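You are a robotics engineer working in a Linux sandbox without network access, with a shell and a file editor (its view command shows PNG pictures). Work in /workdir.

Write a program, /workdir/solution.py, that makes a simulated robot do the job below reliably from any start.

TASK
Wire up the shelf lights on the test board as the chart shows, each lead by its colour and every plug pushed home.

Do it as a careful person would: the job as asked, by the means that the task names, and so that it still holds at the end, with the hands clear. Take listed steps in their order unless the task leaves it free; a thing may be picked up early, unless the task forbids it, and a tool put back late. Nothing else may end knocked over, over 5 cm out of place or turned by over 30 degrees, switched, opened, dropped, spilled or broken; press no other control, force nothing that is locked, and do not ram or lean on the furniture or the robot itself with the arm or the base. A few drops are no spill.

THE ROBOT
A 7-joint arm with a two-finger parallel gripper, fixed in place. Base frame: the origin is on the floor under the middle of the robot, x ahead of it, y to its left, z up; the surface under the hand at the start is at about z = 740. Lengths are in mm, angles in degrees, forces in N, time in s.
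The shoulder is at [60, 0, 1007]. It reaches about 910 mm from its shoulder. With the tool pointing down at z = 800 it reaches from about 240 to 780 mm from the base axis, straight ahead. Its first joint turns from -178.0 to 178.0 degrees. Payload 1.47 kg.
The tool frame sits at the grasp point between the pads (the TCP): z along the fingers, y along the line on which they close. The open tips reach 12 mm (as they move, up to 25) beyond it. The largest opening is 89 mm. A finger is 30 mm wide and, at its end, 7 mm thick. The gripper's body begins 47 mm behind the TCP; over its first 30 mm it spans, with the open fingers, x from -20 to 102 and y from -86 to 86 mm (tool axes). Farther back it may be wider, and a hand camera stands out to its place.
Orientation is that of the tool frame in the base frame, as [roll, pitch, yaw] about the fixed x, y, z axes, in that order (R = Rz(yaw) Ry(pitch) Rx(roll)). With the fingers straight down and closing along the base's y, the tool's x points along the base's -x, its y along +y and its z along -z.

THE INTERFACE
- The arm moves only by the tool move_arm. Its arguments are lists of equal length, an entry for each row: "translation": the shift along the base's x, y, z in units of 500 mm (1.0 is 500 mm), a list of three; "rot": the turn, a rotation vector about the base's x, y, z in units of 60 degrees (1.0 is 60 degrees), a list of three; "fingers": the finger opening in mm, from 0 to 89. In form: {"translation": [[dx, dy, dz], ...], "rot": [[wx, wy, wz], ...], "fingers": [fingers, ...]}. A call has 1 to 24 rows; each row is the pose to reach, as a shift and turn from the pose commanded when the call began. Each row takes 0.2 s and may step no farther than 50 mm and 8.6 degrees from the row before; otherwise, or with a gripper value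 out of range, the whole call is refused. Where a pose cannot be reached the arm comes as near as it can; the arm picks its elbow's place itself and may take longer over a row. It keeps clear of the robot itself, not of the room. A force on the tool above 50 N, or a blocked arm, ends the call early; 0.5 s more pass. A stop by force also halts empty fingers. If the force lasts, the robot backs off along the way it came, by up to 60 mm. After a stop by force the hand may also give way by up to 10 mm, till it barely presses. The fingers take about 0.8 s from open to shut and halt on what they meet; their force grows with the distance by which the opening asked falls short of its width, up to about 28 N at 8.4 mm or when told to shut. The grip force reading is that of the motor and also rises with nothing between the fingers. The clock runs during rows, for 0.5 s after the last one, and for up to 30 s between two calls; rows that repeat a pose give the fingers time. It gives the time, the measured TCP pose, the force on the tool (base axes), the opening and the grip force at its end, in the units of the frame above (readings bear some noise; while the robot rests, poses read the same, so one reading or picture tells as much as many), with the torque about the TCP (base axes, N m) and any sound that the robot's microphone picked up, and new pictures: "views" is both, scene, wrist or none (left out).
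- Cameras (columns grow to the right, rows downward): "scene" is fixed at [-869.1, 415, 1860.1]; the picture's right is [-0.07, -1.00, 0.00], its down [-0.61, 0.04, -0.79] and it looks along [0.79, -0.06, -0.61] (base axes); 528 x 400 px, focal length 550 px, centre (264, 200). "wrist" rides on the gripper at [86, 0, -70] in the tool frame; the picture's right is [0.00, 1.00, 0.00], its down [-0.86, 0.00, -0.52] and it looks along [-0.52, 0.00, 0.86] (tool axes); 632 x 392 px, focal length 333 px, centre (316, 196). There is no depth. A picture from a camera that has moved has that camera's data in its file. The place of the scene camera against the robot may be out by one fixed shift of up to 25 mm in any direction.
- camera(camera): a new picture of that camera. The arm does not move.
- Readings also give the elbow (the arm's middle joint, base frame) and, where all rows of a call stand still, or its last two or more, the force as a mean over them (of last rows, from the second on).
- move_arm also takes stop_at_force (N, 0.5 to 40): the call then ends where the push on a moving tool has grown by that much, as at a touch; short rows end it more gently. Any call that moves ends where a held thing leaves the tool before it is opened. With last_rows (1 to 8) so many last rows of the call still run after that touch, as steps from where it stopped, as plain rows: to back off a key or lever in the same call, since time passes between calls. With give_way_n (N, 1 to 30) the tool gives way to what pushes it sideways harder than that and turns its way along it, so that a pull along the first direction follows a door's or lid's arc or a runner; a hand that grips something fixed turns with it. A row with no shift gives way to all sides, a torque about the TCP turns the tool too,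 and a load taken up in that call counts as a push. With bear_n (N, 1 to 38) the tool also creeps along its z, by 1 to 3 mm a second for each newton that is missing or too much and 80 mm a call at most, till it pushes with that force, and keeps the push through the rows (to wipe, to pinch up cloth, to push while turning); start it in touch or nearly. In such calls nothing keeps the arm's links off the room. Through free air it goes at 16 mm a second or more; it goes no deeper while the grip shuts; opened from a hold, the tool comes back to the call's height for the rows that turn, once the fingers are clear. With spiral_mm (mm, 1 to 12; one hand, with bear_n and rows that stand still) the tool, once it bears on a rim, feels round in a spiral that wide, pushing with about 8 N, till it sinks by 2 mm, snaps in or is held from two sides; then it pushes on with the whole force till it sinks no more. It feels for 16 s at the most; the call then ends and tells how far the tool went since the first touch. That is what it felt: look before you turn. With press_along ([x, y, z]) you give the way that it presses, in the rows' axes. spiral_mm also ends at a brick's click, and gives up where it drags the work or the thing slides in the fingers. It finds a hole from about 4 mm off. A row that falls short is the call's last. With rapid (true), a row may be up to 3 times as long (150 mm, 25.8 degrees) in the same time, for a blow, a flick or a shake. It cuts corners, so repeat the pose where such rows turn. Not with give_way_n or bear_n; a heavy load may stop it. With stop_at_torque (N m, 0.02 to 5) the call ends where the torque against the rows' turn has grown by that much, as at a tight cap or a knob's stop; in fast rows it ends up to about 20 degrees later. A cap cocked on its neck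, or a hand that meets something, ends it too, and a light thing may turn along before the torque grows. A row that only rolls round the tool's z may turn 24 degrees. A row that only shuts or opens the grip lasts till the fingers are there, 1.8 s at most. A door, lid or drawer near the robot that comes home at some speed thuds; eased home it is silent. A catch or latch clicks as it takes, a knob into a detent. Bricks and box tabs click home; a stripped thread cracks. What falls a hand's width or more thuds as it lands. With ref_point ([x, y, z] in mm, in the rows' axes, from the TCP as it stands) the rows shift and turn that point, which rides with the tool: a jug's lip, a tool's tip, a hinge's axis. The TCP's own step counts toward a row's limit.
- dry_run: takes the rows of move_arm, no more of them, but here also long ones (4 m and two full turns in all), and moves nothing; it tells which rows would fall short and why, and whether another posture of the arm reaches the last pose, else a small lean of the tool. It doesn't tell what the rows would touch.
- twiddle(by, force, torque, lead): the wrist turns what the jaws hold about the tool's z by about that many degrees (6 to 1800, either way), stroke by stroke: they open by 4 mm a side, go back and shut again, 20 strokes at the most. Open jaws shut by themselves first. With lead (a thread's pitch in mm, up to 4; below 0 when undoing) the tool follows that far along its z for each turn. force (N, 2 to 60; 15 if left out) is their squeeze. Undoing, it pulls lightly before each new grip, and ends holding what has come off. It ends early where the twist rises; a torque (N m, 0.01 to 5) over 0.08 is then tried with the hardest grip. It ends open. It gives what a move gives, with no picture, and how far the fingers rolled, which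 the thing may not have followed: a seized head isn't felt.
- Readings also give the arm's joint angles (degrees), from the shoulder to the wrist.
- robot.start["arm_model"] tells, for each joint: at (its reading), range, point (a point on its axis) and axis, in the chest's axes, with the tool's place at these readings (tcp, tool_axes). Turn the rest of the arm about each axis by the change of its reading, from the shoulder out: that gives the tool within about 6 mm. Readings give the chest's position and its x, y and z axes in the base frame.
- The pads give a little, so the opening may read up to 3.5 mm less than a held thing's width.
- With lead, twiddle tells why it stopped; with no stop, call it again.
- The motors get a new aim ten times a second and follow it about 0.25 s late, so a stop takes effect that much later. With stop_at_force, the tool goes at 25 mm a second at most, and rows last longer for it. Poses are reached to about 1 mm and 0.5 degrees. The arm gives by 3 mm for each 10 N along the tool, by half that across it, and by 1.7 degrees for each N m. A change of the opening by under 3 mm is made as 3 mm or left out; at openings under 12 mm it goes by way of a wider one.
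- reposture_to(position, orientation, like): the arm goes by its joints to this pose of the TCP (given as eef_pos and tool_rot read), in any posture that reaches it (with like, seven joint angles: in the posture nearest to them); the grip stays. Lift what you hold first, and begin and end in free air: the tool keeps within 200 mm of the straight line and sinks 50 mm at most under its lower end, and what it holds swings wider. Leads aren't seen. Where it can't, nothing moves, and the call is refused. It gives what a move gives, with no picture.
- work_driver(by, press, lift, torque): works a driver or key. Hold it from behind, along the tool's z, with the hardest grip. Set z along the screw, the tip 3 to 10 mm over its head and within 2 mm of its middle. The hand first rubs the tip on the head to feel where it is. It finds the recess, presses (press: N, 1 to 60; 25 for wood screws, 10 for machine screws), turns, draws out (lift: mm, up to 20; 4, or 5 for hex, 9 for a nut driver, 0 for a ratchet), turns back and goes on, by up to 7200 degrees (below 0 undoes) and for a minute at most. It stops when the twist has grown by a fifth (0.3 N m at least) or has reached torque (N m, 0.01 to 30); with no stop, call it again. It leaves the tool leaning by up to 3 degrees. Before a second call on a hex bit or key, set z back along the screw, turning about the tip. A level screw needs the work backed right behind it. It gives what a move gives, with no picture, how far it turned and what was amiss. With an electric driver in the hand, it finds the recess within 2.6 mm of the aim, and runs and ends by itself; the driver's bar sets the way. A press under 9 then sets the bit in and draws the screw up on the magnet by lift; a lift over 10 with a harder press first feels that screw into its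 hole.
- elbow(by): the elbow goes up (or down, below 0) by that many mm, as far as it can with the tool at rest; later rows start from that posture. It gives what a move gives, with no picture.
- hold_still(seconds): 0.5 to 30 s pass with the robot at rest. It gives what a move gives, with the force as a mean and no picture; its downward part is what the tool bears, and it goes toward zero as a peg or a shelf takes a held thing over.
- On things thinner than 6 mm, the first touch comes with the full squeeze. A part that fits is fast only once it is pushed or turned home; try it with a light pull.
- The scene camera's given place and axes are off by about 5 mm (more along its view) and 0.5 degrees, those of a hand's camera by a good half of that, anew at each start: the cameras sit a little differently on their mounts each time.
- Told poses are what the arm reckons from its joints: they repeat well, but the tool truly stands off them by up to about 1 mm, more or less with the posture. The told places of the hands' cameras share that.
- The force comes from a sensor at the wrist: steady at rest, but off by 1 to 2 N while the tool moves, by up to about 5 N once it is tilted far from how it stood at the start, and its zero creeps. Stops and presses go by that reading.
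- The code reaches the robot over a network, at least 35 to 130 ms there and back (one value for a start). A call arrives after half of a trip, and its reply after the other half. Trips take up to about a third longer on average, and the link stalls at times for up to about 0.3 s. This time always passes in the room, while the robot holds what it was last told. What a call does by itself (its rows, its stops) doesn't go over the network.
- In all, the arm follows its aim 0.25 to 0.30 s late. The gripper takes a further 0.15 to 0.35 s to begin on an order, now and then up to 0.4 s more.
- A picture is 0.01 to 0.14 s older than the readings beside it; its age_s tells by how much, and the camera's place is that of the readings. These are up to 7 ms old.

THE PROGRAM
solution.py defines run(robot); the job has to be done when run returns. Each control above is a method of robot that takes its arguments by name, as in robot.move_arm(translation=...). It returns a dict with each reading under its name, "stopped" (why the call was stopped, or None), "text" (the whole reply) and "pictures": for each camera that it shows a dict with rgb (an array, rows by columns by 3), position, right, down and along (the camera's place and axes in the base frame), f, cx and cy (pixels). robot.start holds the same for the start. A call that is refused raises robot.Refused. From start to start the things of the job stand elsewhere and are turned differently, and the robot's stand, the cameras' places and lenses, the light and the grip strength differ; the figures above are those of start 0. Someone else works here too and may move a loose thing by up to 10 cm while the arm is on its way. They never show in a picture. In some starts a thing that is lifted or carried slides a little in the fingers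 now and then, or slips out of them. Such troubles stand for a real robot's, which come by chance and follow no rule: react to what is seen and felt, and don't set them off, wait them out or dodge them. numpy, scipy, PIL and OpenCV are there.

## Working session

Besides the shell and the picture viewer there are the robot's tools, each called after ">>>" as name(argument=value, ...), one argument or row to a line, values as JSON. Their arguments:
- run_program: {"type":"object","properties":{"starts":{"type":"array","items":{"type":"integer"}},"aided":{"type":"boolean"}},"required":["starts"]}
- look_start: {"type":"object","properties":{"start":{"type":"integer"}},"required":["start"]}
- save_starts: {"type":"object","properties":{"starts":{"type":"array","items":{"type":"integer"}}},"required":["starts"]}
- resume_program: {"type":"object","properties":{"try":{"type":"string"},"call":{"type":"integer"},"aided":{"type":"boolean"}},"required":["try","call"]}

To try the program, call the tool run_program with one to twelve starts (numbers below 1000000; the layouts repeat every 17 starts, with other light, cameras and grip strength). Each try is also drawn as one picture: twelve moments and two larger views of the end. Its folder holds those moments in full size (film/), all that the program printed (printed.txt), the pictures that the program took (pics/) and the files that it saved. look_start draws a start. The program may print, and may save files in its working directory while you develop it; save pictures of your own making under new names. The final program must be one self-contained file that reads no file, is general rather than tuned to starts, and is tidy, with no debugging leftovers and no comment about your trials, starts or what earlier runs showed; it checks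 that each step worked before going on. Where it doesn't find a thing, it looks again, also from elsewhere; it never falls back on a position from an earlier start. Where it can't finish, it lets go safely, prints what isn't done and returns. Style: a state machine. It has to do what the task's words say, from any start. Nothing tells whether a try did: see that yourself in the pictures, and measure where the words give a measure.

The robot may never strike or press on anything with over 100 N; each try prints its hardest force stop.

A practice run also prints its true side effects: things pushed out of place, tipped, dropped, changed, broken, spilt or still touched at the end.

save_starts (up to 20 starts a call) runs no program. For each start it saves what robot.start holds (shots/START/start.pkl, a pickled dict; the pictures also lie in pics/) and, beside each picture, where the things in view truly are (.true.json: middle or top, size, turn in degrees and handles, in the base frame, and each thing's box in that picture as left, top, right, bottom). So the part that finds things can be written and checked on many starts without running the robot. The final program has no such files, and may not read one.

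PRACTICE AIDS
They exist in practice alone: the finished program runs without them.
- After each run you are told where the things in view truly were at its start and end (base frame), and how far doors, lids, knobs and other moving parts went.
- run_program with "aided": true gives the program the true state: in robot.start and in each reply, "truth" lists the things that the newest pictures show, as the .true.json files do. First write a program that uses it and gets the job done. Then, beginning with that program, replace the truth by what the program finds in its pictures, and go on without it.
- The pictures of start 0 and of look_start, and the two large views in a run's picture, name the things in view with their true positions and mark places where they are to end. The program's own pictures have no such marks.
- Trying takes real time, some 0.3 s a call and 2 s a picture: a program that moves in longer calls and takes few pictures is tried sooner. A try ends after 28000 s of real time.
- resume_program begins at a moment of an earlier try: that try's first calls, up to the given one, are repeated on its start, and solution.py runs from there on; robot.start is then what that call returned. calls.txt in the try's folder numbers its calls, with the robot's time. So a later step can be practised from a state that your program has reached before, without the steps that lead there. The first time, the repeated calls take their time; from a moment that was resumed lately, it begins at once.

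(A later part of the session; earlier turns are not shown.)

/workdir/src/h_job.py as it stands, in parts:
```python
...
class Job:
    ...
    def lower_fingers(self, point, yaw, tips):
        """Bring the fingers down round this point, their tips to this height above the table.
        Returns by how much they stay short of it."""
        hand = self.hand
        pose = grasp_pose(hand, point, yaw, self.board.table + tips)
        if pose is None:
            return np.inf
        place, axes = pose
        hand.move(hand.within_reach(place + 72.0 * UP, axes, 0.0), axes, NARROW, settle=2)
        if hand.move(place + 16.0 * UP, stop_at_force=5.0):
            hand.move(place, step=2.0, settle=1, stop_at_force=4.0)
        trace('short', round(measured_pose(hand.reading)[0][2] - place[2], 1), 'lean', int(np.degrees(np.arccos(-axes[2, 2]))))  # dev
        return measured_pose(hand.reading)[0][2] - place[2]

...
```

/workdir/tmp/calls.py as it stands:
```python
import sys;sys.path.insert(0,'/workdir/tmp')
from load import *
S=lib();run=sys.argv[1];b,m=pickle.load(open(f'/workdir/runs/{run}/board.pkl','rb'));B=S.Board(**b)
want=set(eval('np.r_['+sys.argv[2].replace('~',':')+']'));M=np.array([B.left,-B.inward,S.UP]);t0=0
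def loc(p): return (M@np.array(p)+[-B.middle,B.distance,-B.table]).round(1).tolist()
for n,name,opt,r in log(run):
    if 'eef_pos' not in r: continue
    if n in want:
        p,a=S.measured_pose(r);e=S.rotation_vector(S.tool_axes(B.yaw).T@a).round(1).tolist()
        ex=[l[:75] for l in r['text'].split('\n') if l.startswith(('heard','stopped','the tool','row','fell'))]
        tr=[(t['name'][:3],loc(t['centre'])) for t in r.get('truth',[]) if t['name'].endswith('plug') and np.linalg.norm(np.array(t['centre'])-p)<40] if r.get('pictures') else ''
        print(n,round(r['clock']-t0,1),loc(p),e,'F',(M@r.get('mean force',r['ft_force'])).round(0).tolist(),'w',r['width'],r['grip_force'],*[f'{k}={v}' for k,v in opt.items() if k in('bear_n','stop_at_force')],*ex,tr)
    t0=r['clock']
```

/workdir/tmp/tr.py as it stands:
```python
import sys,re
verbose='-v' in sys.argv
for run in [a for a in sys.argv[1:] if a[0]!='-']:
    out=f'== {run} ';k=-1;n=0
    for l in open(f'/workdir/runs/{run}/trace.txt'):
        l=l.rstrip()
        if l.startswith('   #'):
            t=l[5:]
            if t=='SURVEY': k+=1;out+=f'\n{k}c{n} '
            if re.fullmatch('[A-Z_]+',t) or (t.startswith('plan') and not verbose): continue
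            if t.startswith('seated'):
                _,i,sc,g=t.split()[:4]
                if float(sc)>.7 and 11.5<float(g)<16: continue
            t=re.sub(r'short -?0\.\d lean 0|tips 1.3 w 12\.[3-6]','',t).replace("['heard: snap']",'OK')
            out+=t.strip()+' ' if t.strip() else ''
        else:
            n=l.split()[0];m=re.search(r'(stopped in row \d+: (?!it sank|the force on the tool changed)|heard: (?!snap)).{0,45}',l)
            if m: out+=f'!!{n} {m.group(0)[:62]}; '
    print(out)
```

```bash
cd /workdir && sed -i "s/int(np.degrees(np.arccos(-axes\[2, 2\])))/int(np.degrees(np.arccos(min(1, -axes[2, 2]))) + 0.5)/" src/h_job.py
python tmp/tr.py 008_start0 008_start10 | cut -c1-210; python tmp/mos.py 008_start10:0~21
```

```text
== 008_start0 dldlueueaa [  45.   614.5  784.3 -142.2  294. ] 0.09 
0c26 yellow (246,183) 23 > (227,228) tips 1.3 w 12.0 
1c45 red (152,76) -9 > 0 rim 22.1 spiral 17.1 [-0.   0.7 -0.3] [-1.7 -2.1 -0.1] in 17.1:0 17.1:2 17.1:5 17.1:8 14.7:13 [ 6. -5.] OK 
2c73 red (92,84) -56 > 2 tips 1.3 w 12.0 rim 22.7 spiral 17.3 [-0.   0.6 -0.5] [-0.2 -1.3  0.3] in 17.3:0 17.4:2 17.3:5 17.3:8 13.8:13 [ 3. -8.] OK 
3c101 yellow (227,228) 1 > 3 tips 1.3 w 12.0 rim 22.1 spiral 18.4 [-0.   0.7  0.4] [ 0.2 -1.  -0.2] in 18.5:2 18.4:6 18.4:9 17.8:18 13.4:20 [ 3. -8.] OK 
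4c128 yellow (302,203) 85 > 1 tips 4.2 w 12.4 rim 21.4 spiral 16.7 [-0.   0.6 -0.7] [-1.8 -1.9 -0.2] in 16.6:4 16.6:9 16.6:11 16.6:15 16.4:18 11.6:21 [ 3. -4.] OK 
5c156 black (48,106) -7 > (72,229) 
6c175 black (-13,120) 0 > (2,228) tips 1.3 w 12.0 
7c194 blue (-70,51) -13 > 4 rim 22.3 spiral 18.0 [-0.   0.5 -0.5] [-1.6 -1.5  0. ] in 17.7:7 17.8:10 17.8:15 17.7:18 13.4:20 [-1. -0.] OK 
8c221 blue (-131,66) -30 > 6 short 1.4 lean 0 rim 22.1 spiral 18.7 [-0.   0.3 -3.1] [-1.5 -1.7  0.2] in 18.8:10 18.7:14 13.9:15 [-3. -6.] OK 
9c247 green (-283,47) 1 > 5 short 1.3 lean 0 rim 22.5 spiral 18.2 [-0.   0.  -2.2] [-2.2 -3.6  0.9] in 18.2:6 18.2:8 18.2:11 14.6:15 [ 4. -1.] OK 
10c274 green (-332,51) -59 > 7 tips 1.3 w 12.0 rim 23.2 spiral 18.9 [-0.   0.6  0.4] [-1.6 -0.9  0. ] in 18.9:5 18.9:9 18.9:13 14.9:17 [-0.  1.] OK 
11c300 black (4,229) 0 > 8 in 20.0:5 20.0:8 16.6:11 16.0:13 15.9:15 11.5:18 [-3. -6.] OK 
12c328 black (25,209) 105 > 9 in 21.2:6 20.3:14 16.7:17 16.8:19 11.5:18 [-4. -4.] OK 
13c356 
== 008_start10 dldlueueaa [  45.   664.7  784.4 -142.3  295. ] 0.15 
0c29 green (-255,140) -32 > 5 rim 22.8 spiral 18.9 [-0.  -0.4 -0.9] [-0.6 -2.7  1. ] in 18.9:10 18.8:14 18.8:18 17.0:23 15.4:27 10.5:25 [ 3. -1.] OK 
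1c57 green (-304,168) -81 > 7 tips 4.2 w 12.5 rim 27.6 spiral 19.0 [ 0.   0.4 -1.2] [ 0.4 -4.   0.3] in 18.9:2 18.9:6 18.7:9 16.9:18 [-3. -6.] OK 
2c83 red (89,118) 15 > (107,230) 
3c102 red (146,152) -6 > (162,230) 
4c120 yellow (266,107) -25 > 3 rim 22.8 spiral 18.8 [0.  1.2 0.8] [ 0.8 -0.1 -1.1] in 18.8:10 18.9:12 18.8:18 15.7:20 13.3:21 [-8. -4.] OK 
5c147 yellow (318,74) 49 > 1 tips 1.3 w 12.0 in 21.8:8 18.3:14 18.0:16 13.7:15 [ 2. -4.] OK 
6c173 red (106,228) -3 > 2 in 20.1:6 19.6:8 14.9:9 [ 1. -5.] OK 
7c198 black (42,110) -7 > (22,230) 
8c217 red (213,212) 84 > 0 SETBACK! 
9c231 red (214,212) 85 > 0 tips 4.2 w 12.5 rim 22.6 spiral 18.7 [-0.   0.5 -0.3] [-1.4 -1.  -0.2] in 18.7:4 18.7:5 18.7:10 17.2:18 15.0:22 13.9:26 9.7:26 8.5:26 8.4:32 8.4:40 [ 9. -3.] [] SETBACK! 
10c262 red (344,21) -1 > 0 SETBACK! 
11c273 red (344,21) 0 > 0 SETBACK! 
12c285 red (345,21) -2 > 0 SETBACK! 
13c296 black (-21,120) -11 > (-112,230) 
14c314 black (34,183) 15 > (22,230) 
15c332 blue (-70,205) -3 > 6 rim 22.3 spiral 15.9 [-0.   0.6 -0.6] [ 1.1 -2.9 -0.1] in 15.7:-5 15.7:-1 15.7:2 15.7:7 15.7:9 13.9:18 [-3. -7.] OK 
16c360 black (-97,187) 31 > (-217,229) tips 4.2 w 12.5 
17c378 black (-183,204) 18 > (-257,230) tips 1.3 w 12.0 
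18c396 blue (-110,236) 77 > 4 tips 4.2 w 12.5 rim 22.3 spiral 16.7 [ 0.   0.2 -0.5] [ 0.1 -1.5  0.1] in 16.6:-2 16.6:0 16.6:5 16.6:7 16.2:9 13.6:18 [-1. -8.] OK 
19c424 black (37,164) 20 > 8 short 1.5 lean 0 rim 21.2 spiral 17.8 [ 0.   0.2 -1.5] [-1.9 -2.1  0.4] in 17.8:3 17.7:8 17.8:12 17.8:13 15.6:21 15.0:27 10.8:30 10.2:33 8.6:39 [-5. -1.] [] SETBACK! !!454 stopped i
20c455 red (344,21) 0 > 0 SETBACK! 
21c466 black (-168,176) -43 > 9 SETBACK! 
22c477 red (345,21) -1 > 0 SETBACK! 
23c488 black (-202,125) 156 > 9 SETBACK! 
24c499 red (345,21) -1 > 0 SETBACK! 
25c510 black (-168,176) -43 > 9 tips 4.2 w 12.5 SETBACK! 
26c527 
```

View /workdir/tmp/a.png

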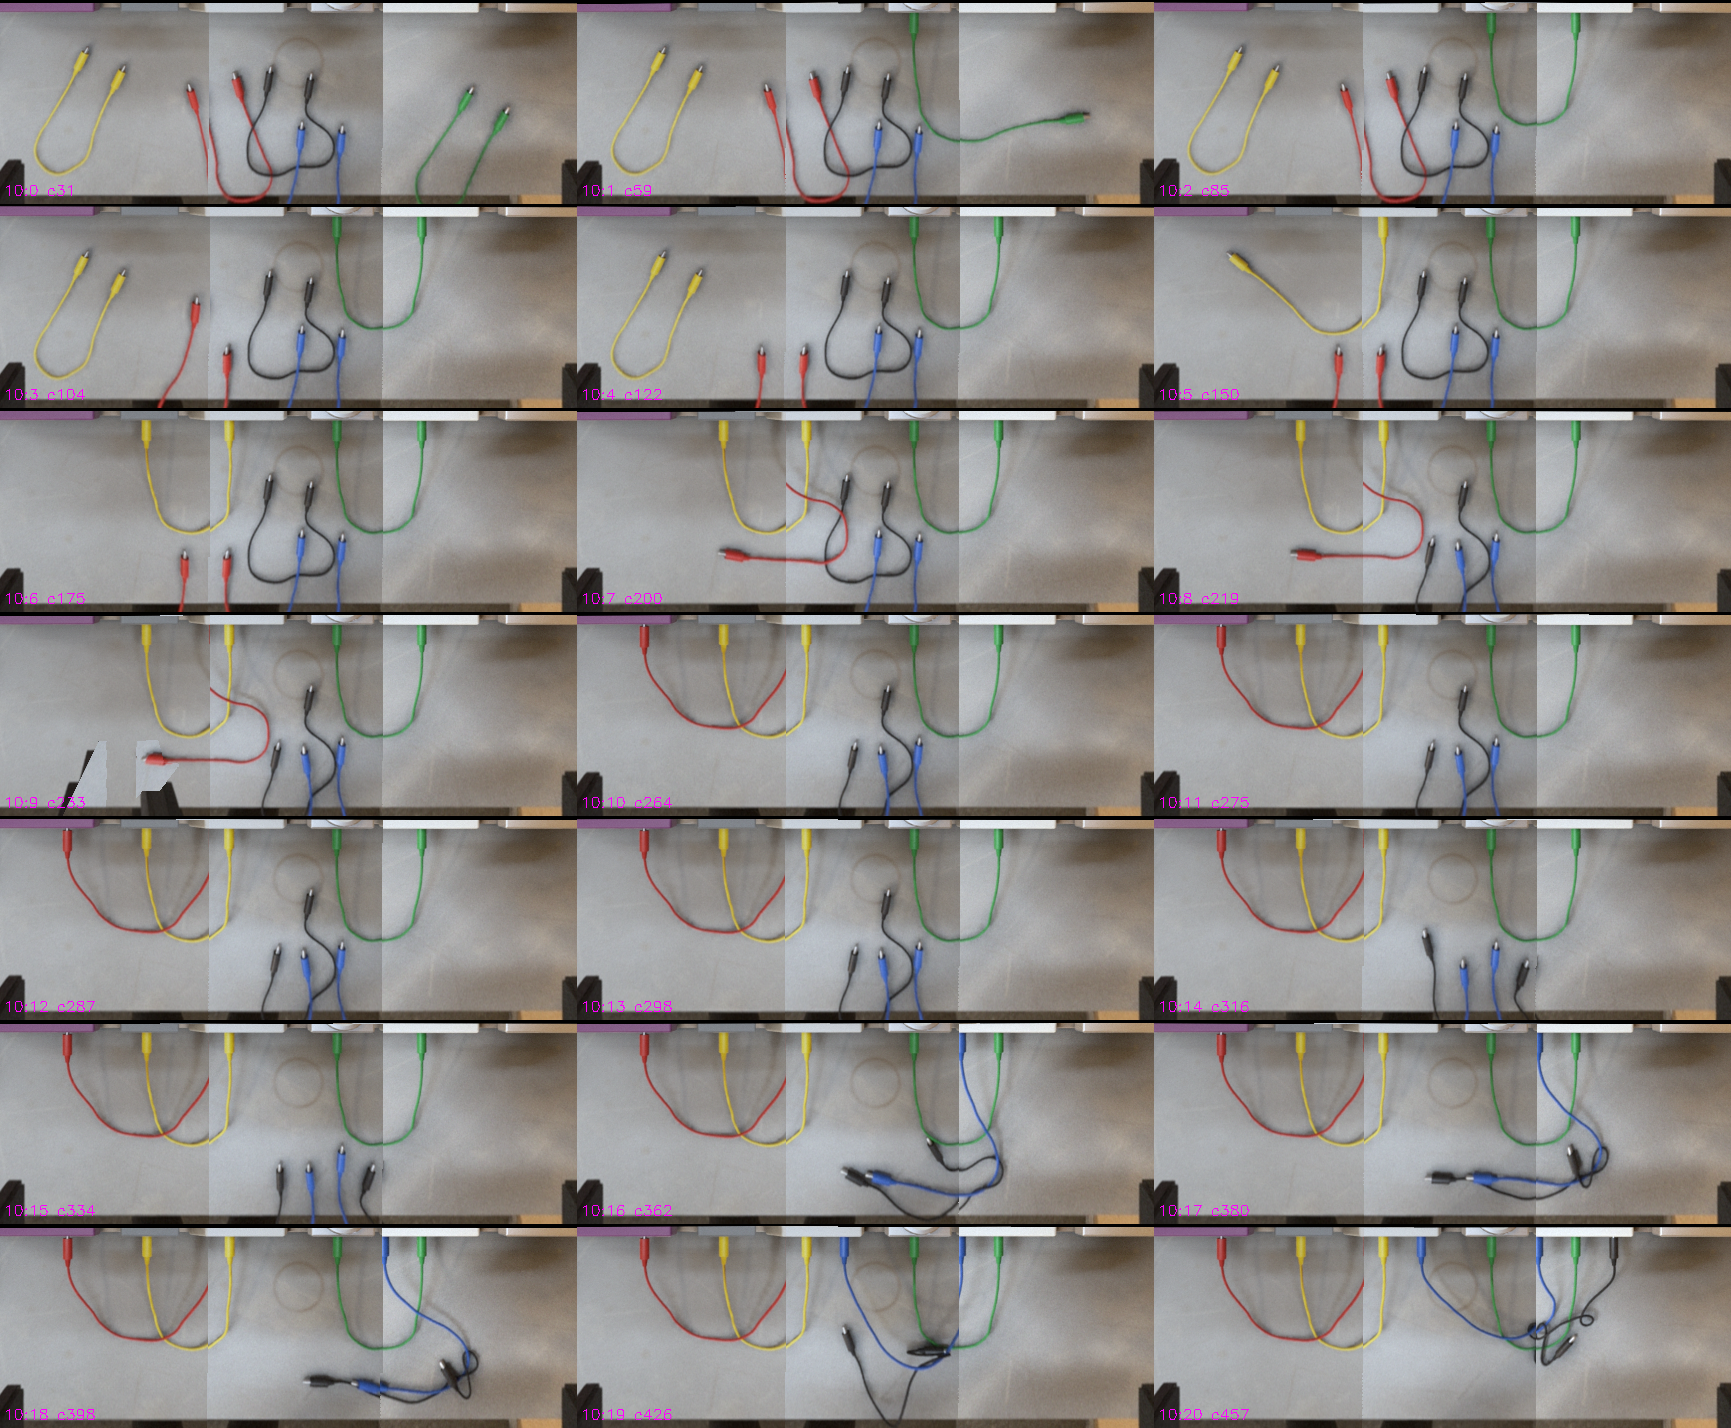

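```bash
cd /workdir
python tmp/calls.py 008_start0 226~238 | cut -c1-150; echo; python tmp/calls.py 008_start10 220~233 | cut -c1-110; grep -E "^(22[0-9]|23[0-3]) " runs/008_start10/trace.txt | sed 's/\[.* J/ J/' | cut -c1-70; python tmp/calls.py 008_start10 451~455 | cut -c1-170
```

```text
226 2.2 [-260.5, 74.8, 201.1] [-0.3, 0.0, -0.1] F [-1.0, 0.0, -0.0] w 88.0 0.1 
228 4.8 [-119.2, 88.6, 197.5] [-0.4, 0.1, 30.4] F [-1.0, 0.0, -1.0] w 88.0 0.1 
229 1.2 [-119.4, 89.2, 106.9] [-0.4, -0.0, 30.4] F [-1.0, 0.0, -0.0] w 60.0 0.1 []
230 1.5 [-128.7, 72.2, 99.2] [-0.4, 0.1, 30.4] F [-1.0, -0.0, -1.0] w 20.8 0.1 
231 2.8 [-128.9, 72.1, 43.9] [-0.4, 0.1, 30.4] F [-1.0, -0.0, -0.0] w 20.8 0.1 stop_at_force=5.0 
232 2.4 [-128.9, 72.4, 27.7] [-0.4, 0.1, 30.4] F [-1.0, -0.0, -0.0] w 20.8 0.1 stop_at_force=4.0 
233 0.9 [-128.9, 72.3, 28.9] [-0.4, 0.1, 30.4] F [-1.0, -0.0, -0.0] w 20.8 0.0 
234 1.4 [-128.9, 72.3, 28.8] [-0.4, 0.1, 30.4] F [-1.0, -0.0, -0.0] w 12.4 27.7 [('blu', [-133.2, 66.6, 5.7])]
235 2.8 [-128.4, 72.4, 85.2] [-0.4, 0.1, 30.4] F [-1.0, -0.0, -1.0] w 12.4 27.6 stop_at_force=6.0 
236 1.5 [-147.7, 60.6, 85.5] [-0.5, 0.2, -0.2] F [-1.0, -0.0, -1.0] w 12.4 28.5 stop_at_force=6.0 
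237 1.1 [-148.1, 56.0, 66.8] [-0.5, 0.2, 0.0] F [-1.0, -0.0, -0.0] w 12.4 27.7 [('blu', [-148.0, 49.0, 43.7])]

220 2.9 [1.1, 75.4, 201.1] [-0.2, 0.1, 0.0] F [0.0, 0.0, 0.0] w 88.3 0.2 
222 2.1 [-259.4, 75.8, 200.9] [-0.1, -0.0, 0.1] F [0.0, 0.0, 0.0] w 88.3 0.1 
224 6.7 [188.5, 214.7, 195.7] [0.1, 0.3, -85.0] F [0.0, 0.0, 0.0] w 88.3 0.1 
225 1.2 [188.3, 215.8, 106.1] [0.1, -0.2, -85.0] F [0.0, 0.0, 0.0] w 60.5 0.1 []
226 1.5 [207.4, 213.8, 101.8] [0.0, -0.2, -84.5] F [0.0, 0.0, 0.0] w 21.1 0.0 
227 2.9 [207.3, 213.6, 45.7] [0.1, -0.2, -84.4] F [0.0, 0.0, 0.0] w 21.1 0.0 stop_at_force=5.0 
228 2.4 [206.9, 213.9, 29.8] [0.1, -0.2, -84.4] F [0.0, 0.0, 0.0] w 21.1 0.1 stop_at_force=4.0 
229 0.8 [206.9, 213.9, 30.0] [0.1, -0.2, -84.4] F [0.0, 0.0, 0.0] w 21.1 0.1 
230 0.8 [207.3, 217.5, 59.4] [0.1, -0.2, -84.4] F [0.0, 0.0, 0.0] w 21.1 0.0 
231 2.1 [207.7, 216.8, 159.8] [0.1, -0.2, -84.4] F [0.0, 0.0, 0.0] w 21.1 0.1 
232 2.4 [260.3, 74.8, 199.3] [0.2, -0.2, -0.2] F [0.0, 0.0, 0.0] w 21.1 0.0 
220 move_arm 459.9  J [33, 17, 1, 98, 0, 63, -9] {} []
221 camera None None None F None w None J [] {'camera': 'wrist'} ['tak
222 move_arm 462.0  J [14, 39, -3, 65, 2, 75, -34] {} []
223 camera None None None F None w None J [] {'camera': 'wrist'} ['tak
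224 reposture_to 468.7  J [57, -8, 0, 131, 0, 56, -73] {'position': [2
225 move_arm 469.9  J [56, 0, 1, 137, 0, 41, -72] {'views': 'wrist'} [
226 move_arm 471.4  J [57, 2, 2, 136, 0, 41, -69] {} ['mean force: [-0
227 move_arm 474.3  J [57, 10, 2, 138, -1, 31, -69] {'stop_at_force': 
228 move_arm 476.7  J [56, 12, 2, 138, -1, 28, -68] {'stop_at_force': 
229 move_arm 477.5  J [56, 12, 2, 138, -1, 28, -68] {} ['mean force: [
230 move_arm 478.3  J [56, 7, 3, 139, 0, 33, -68] {} []
231 move_arm 480.4  J [55, -4, 4, 133, 0, 51, -69] {} []
232 reposture_to 482.8  J [63, 20, -2, 94, 1, 64, 15] {'position': [33
233 camera None None None F None w None J [] {'camera': 'wrist'} ['tak
451 1.2 [-247.9, 16.0, 62.6] [0.0, -0.6, 0.1] F [3.0, 33.0, 2.0] w 12.0 27.3 
452 1.2 [-248.1, 14.6, 62.8] [0.3, 0.0, 0.0] F [5.0, 40.0, 1.0] w 12.5 28.4 
453 1.3 [-252.9, 14.6, 62.8] [0.1, 0.0, 0.1] F [1.0, 38.0, -0.0] w 20.9 0.0 
454 1.3 [-246.6, 14.5, 70.1] [0.7, -0.4, 0.0] F [1.0, 3.0, 2.0] w 21.1 0.7 stopped in row 1: the arm was blocked (hand on something outside); the comm 
```

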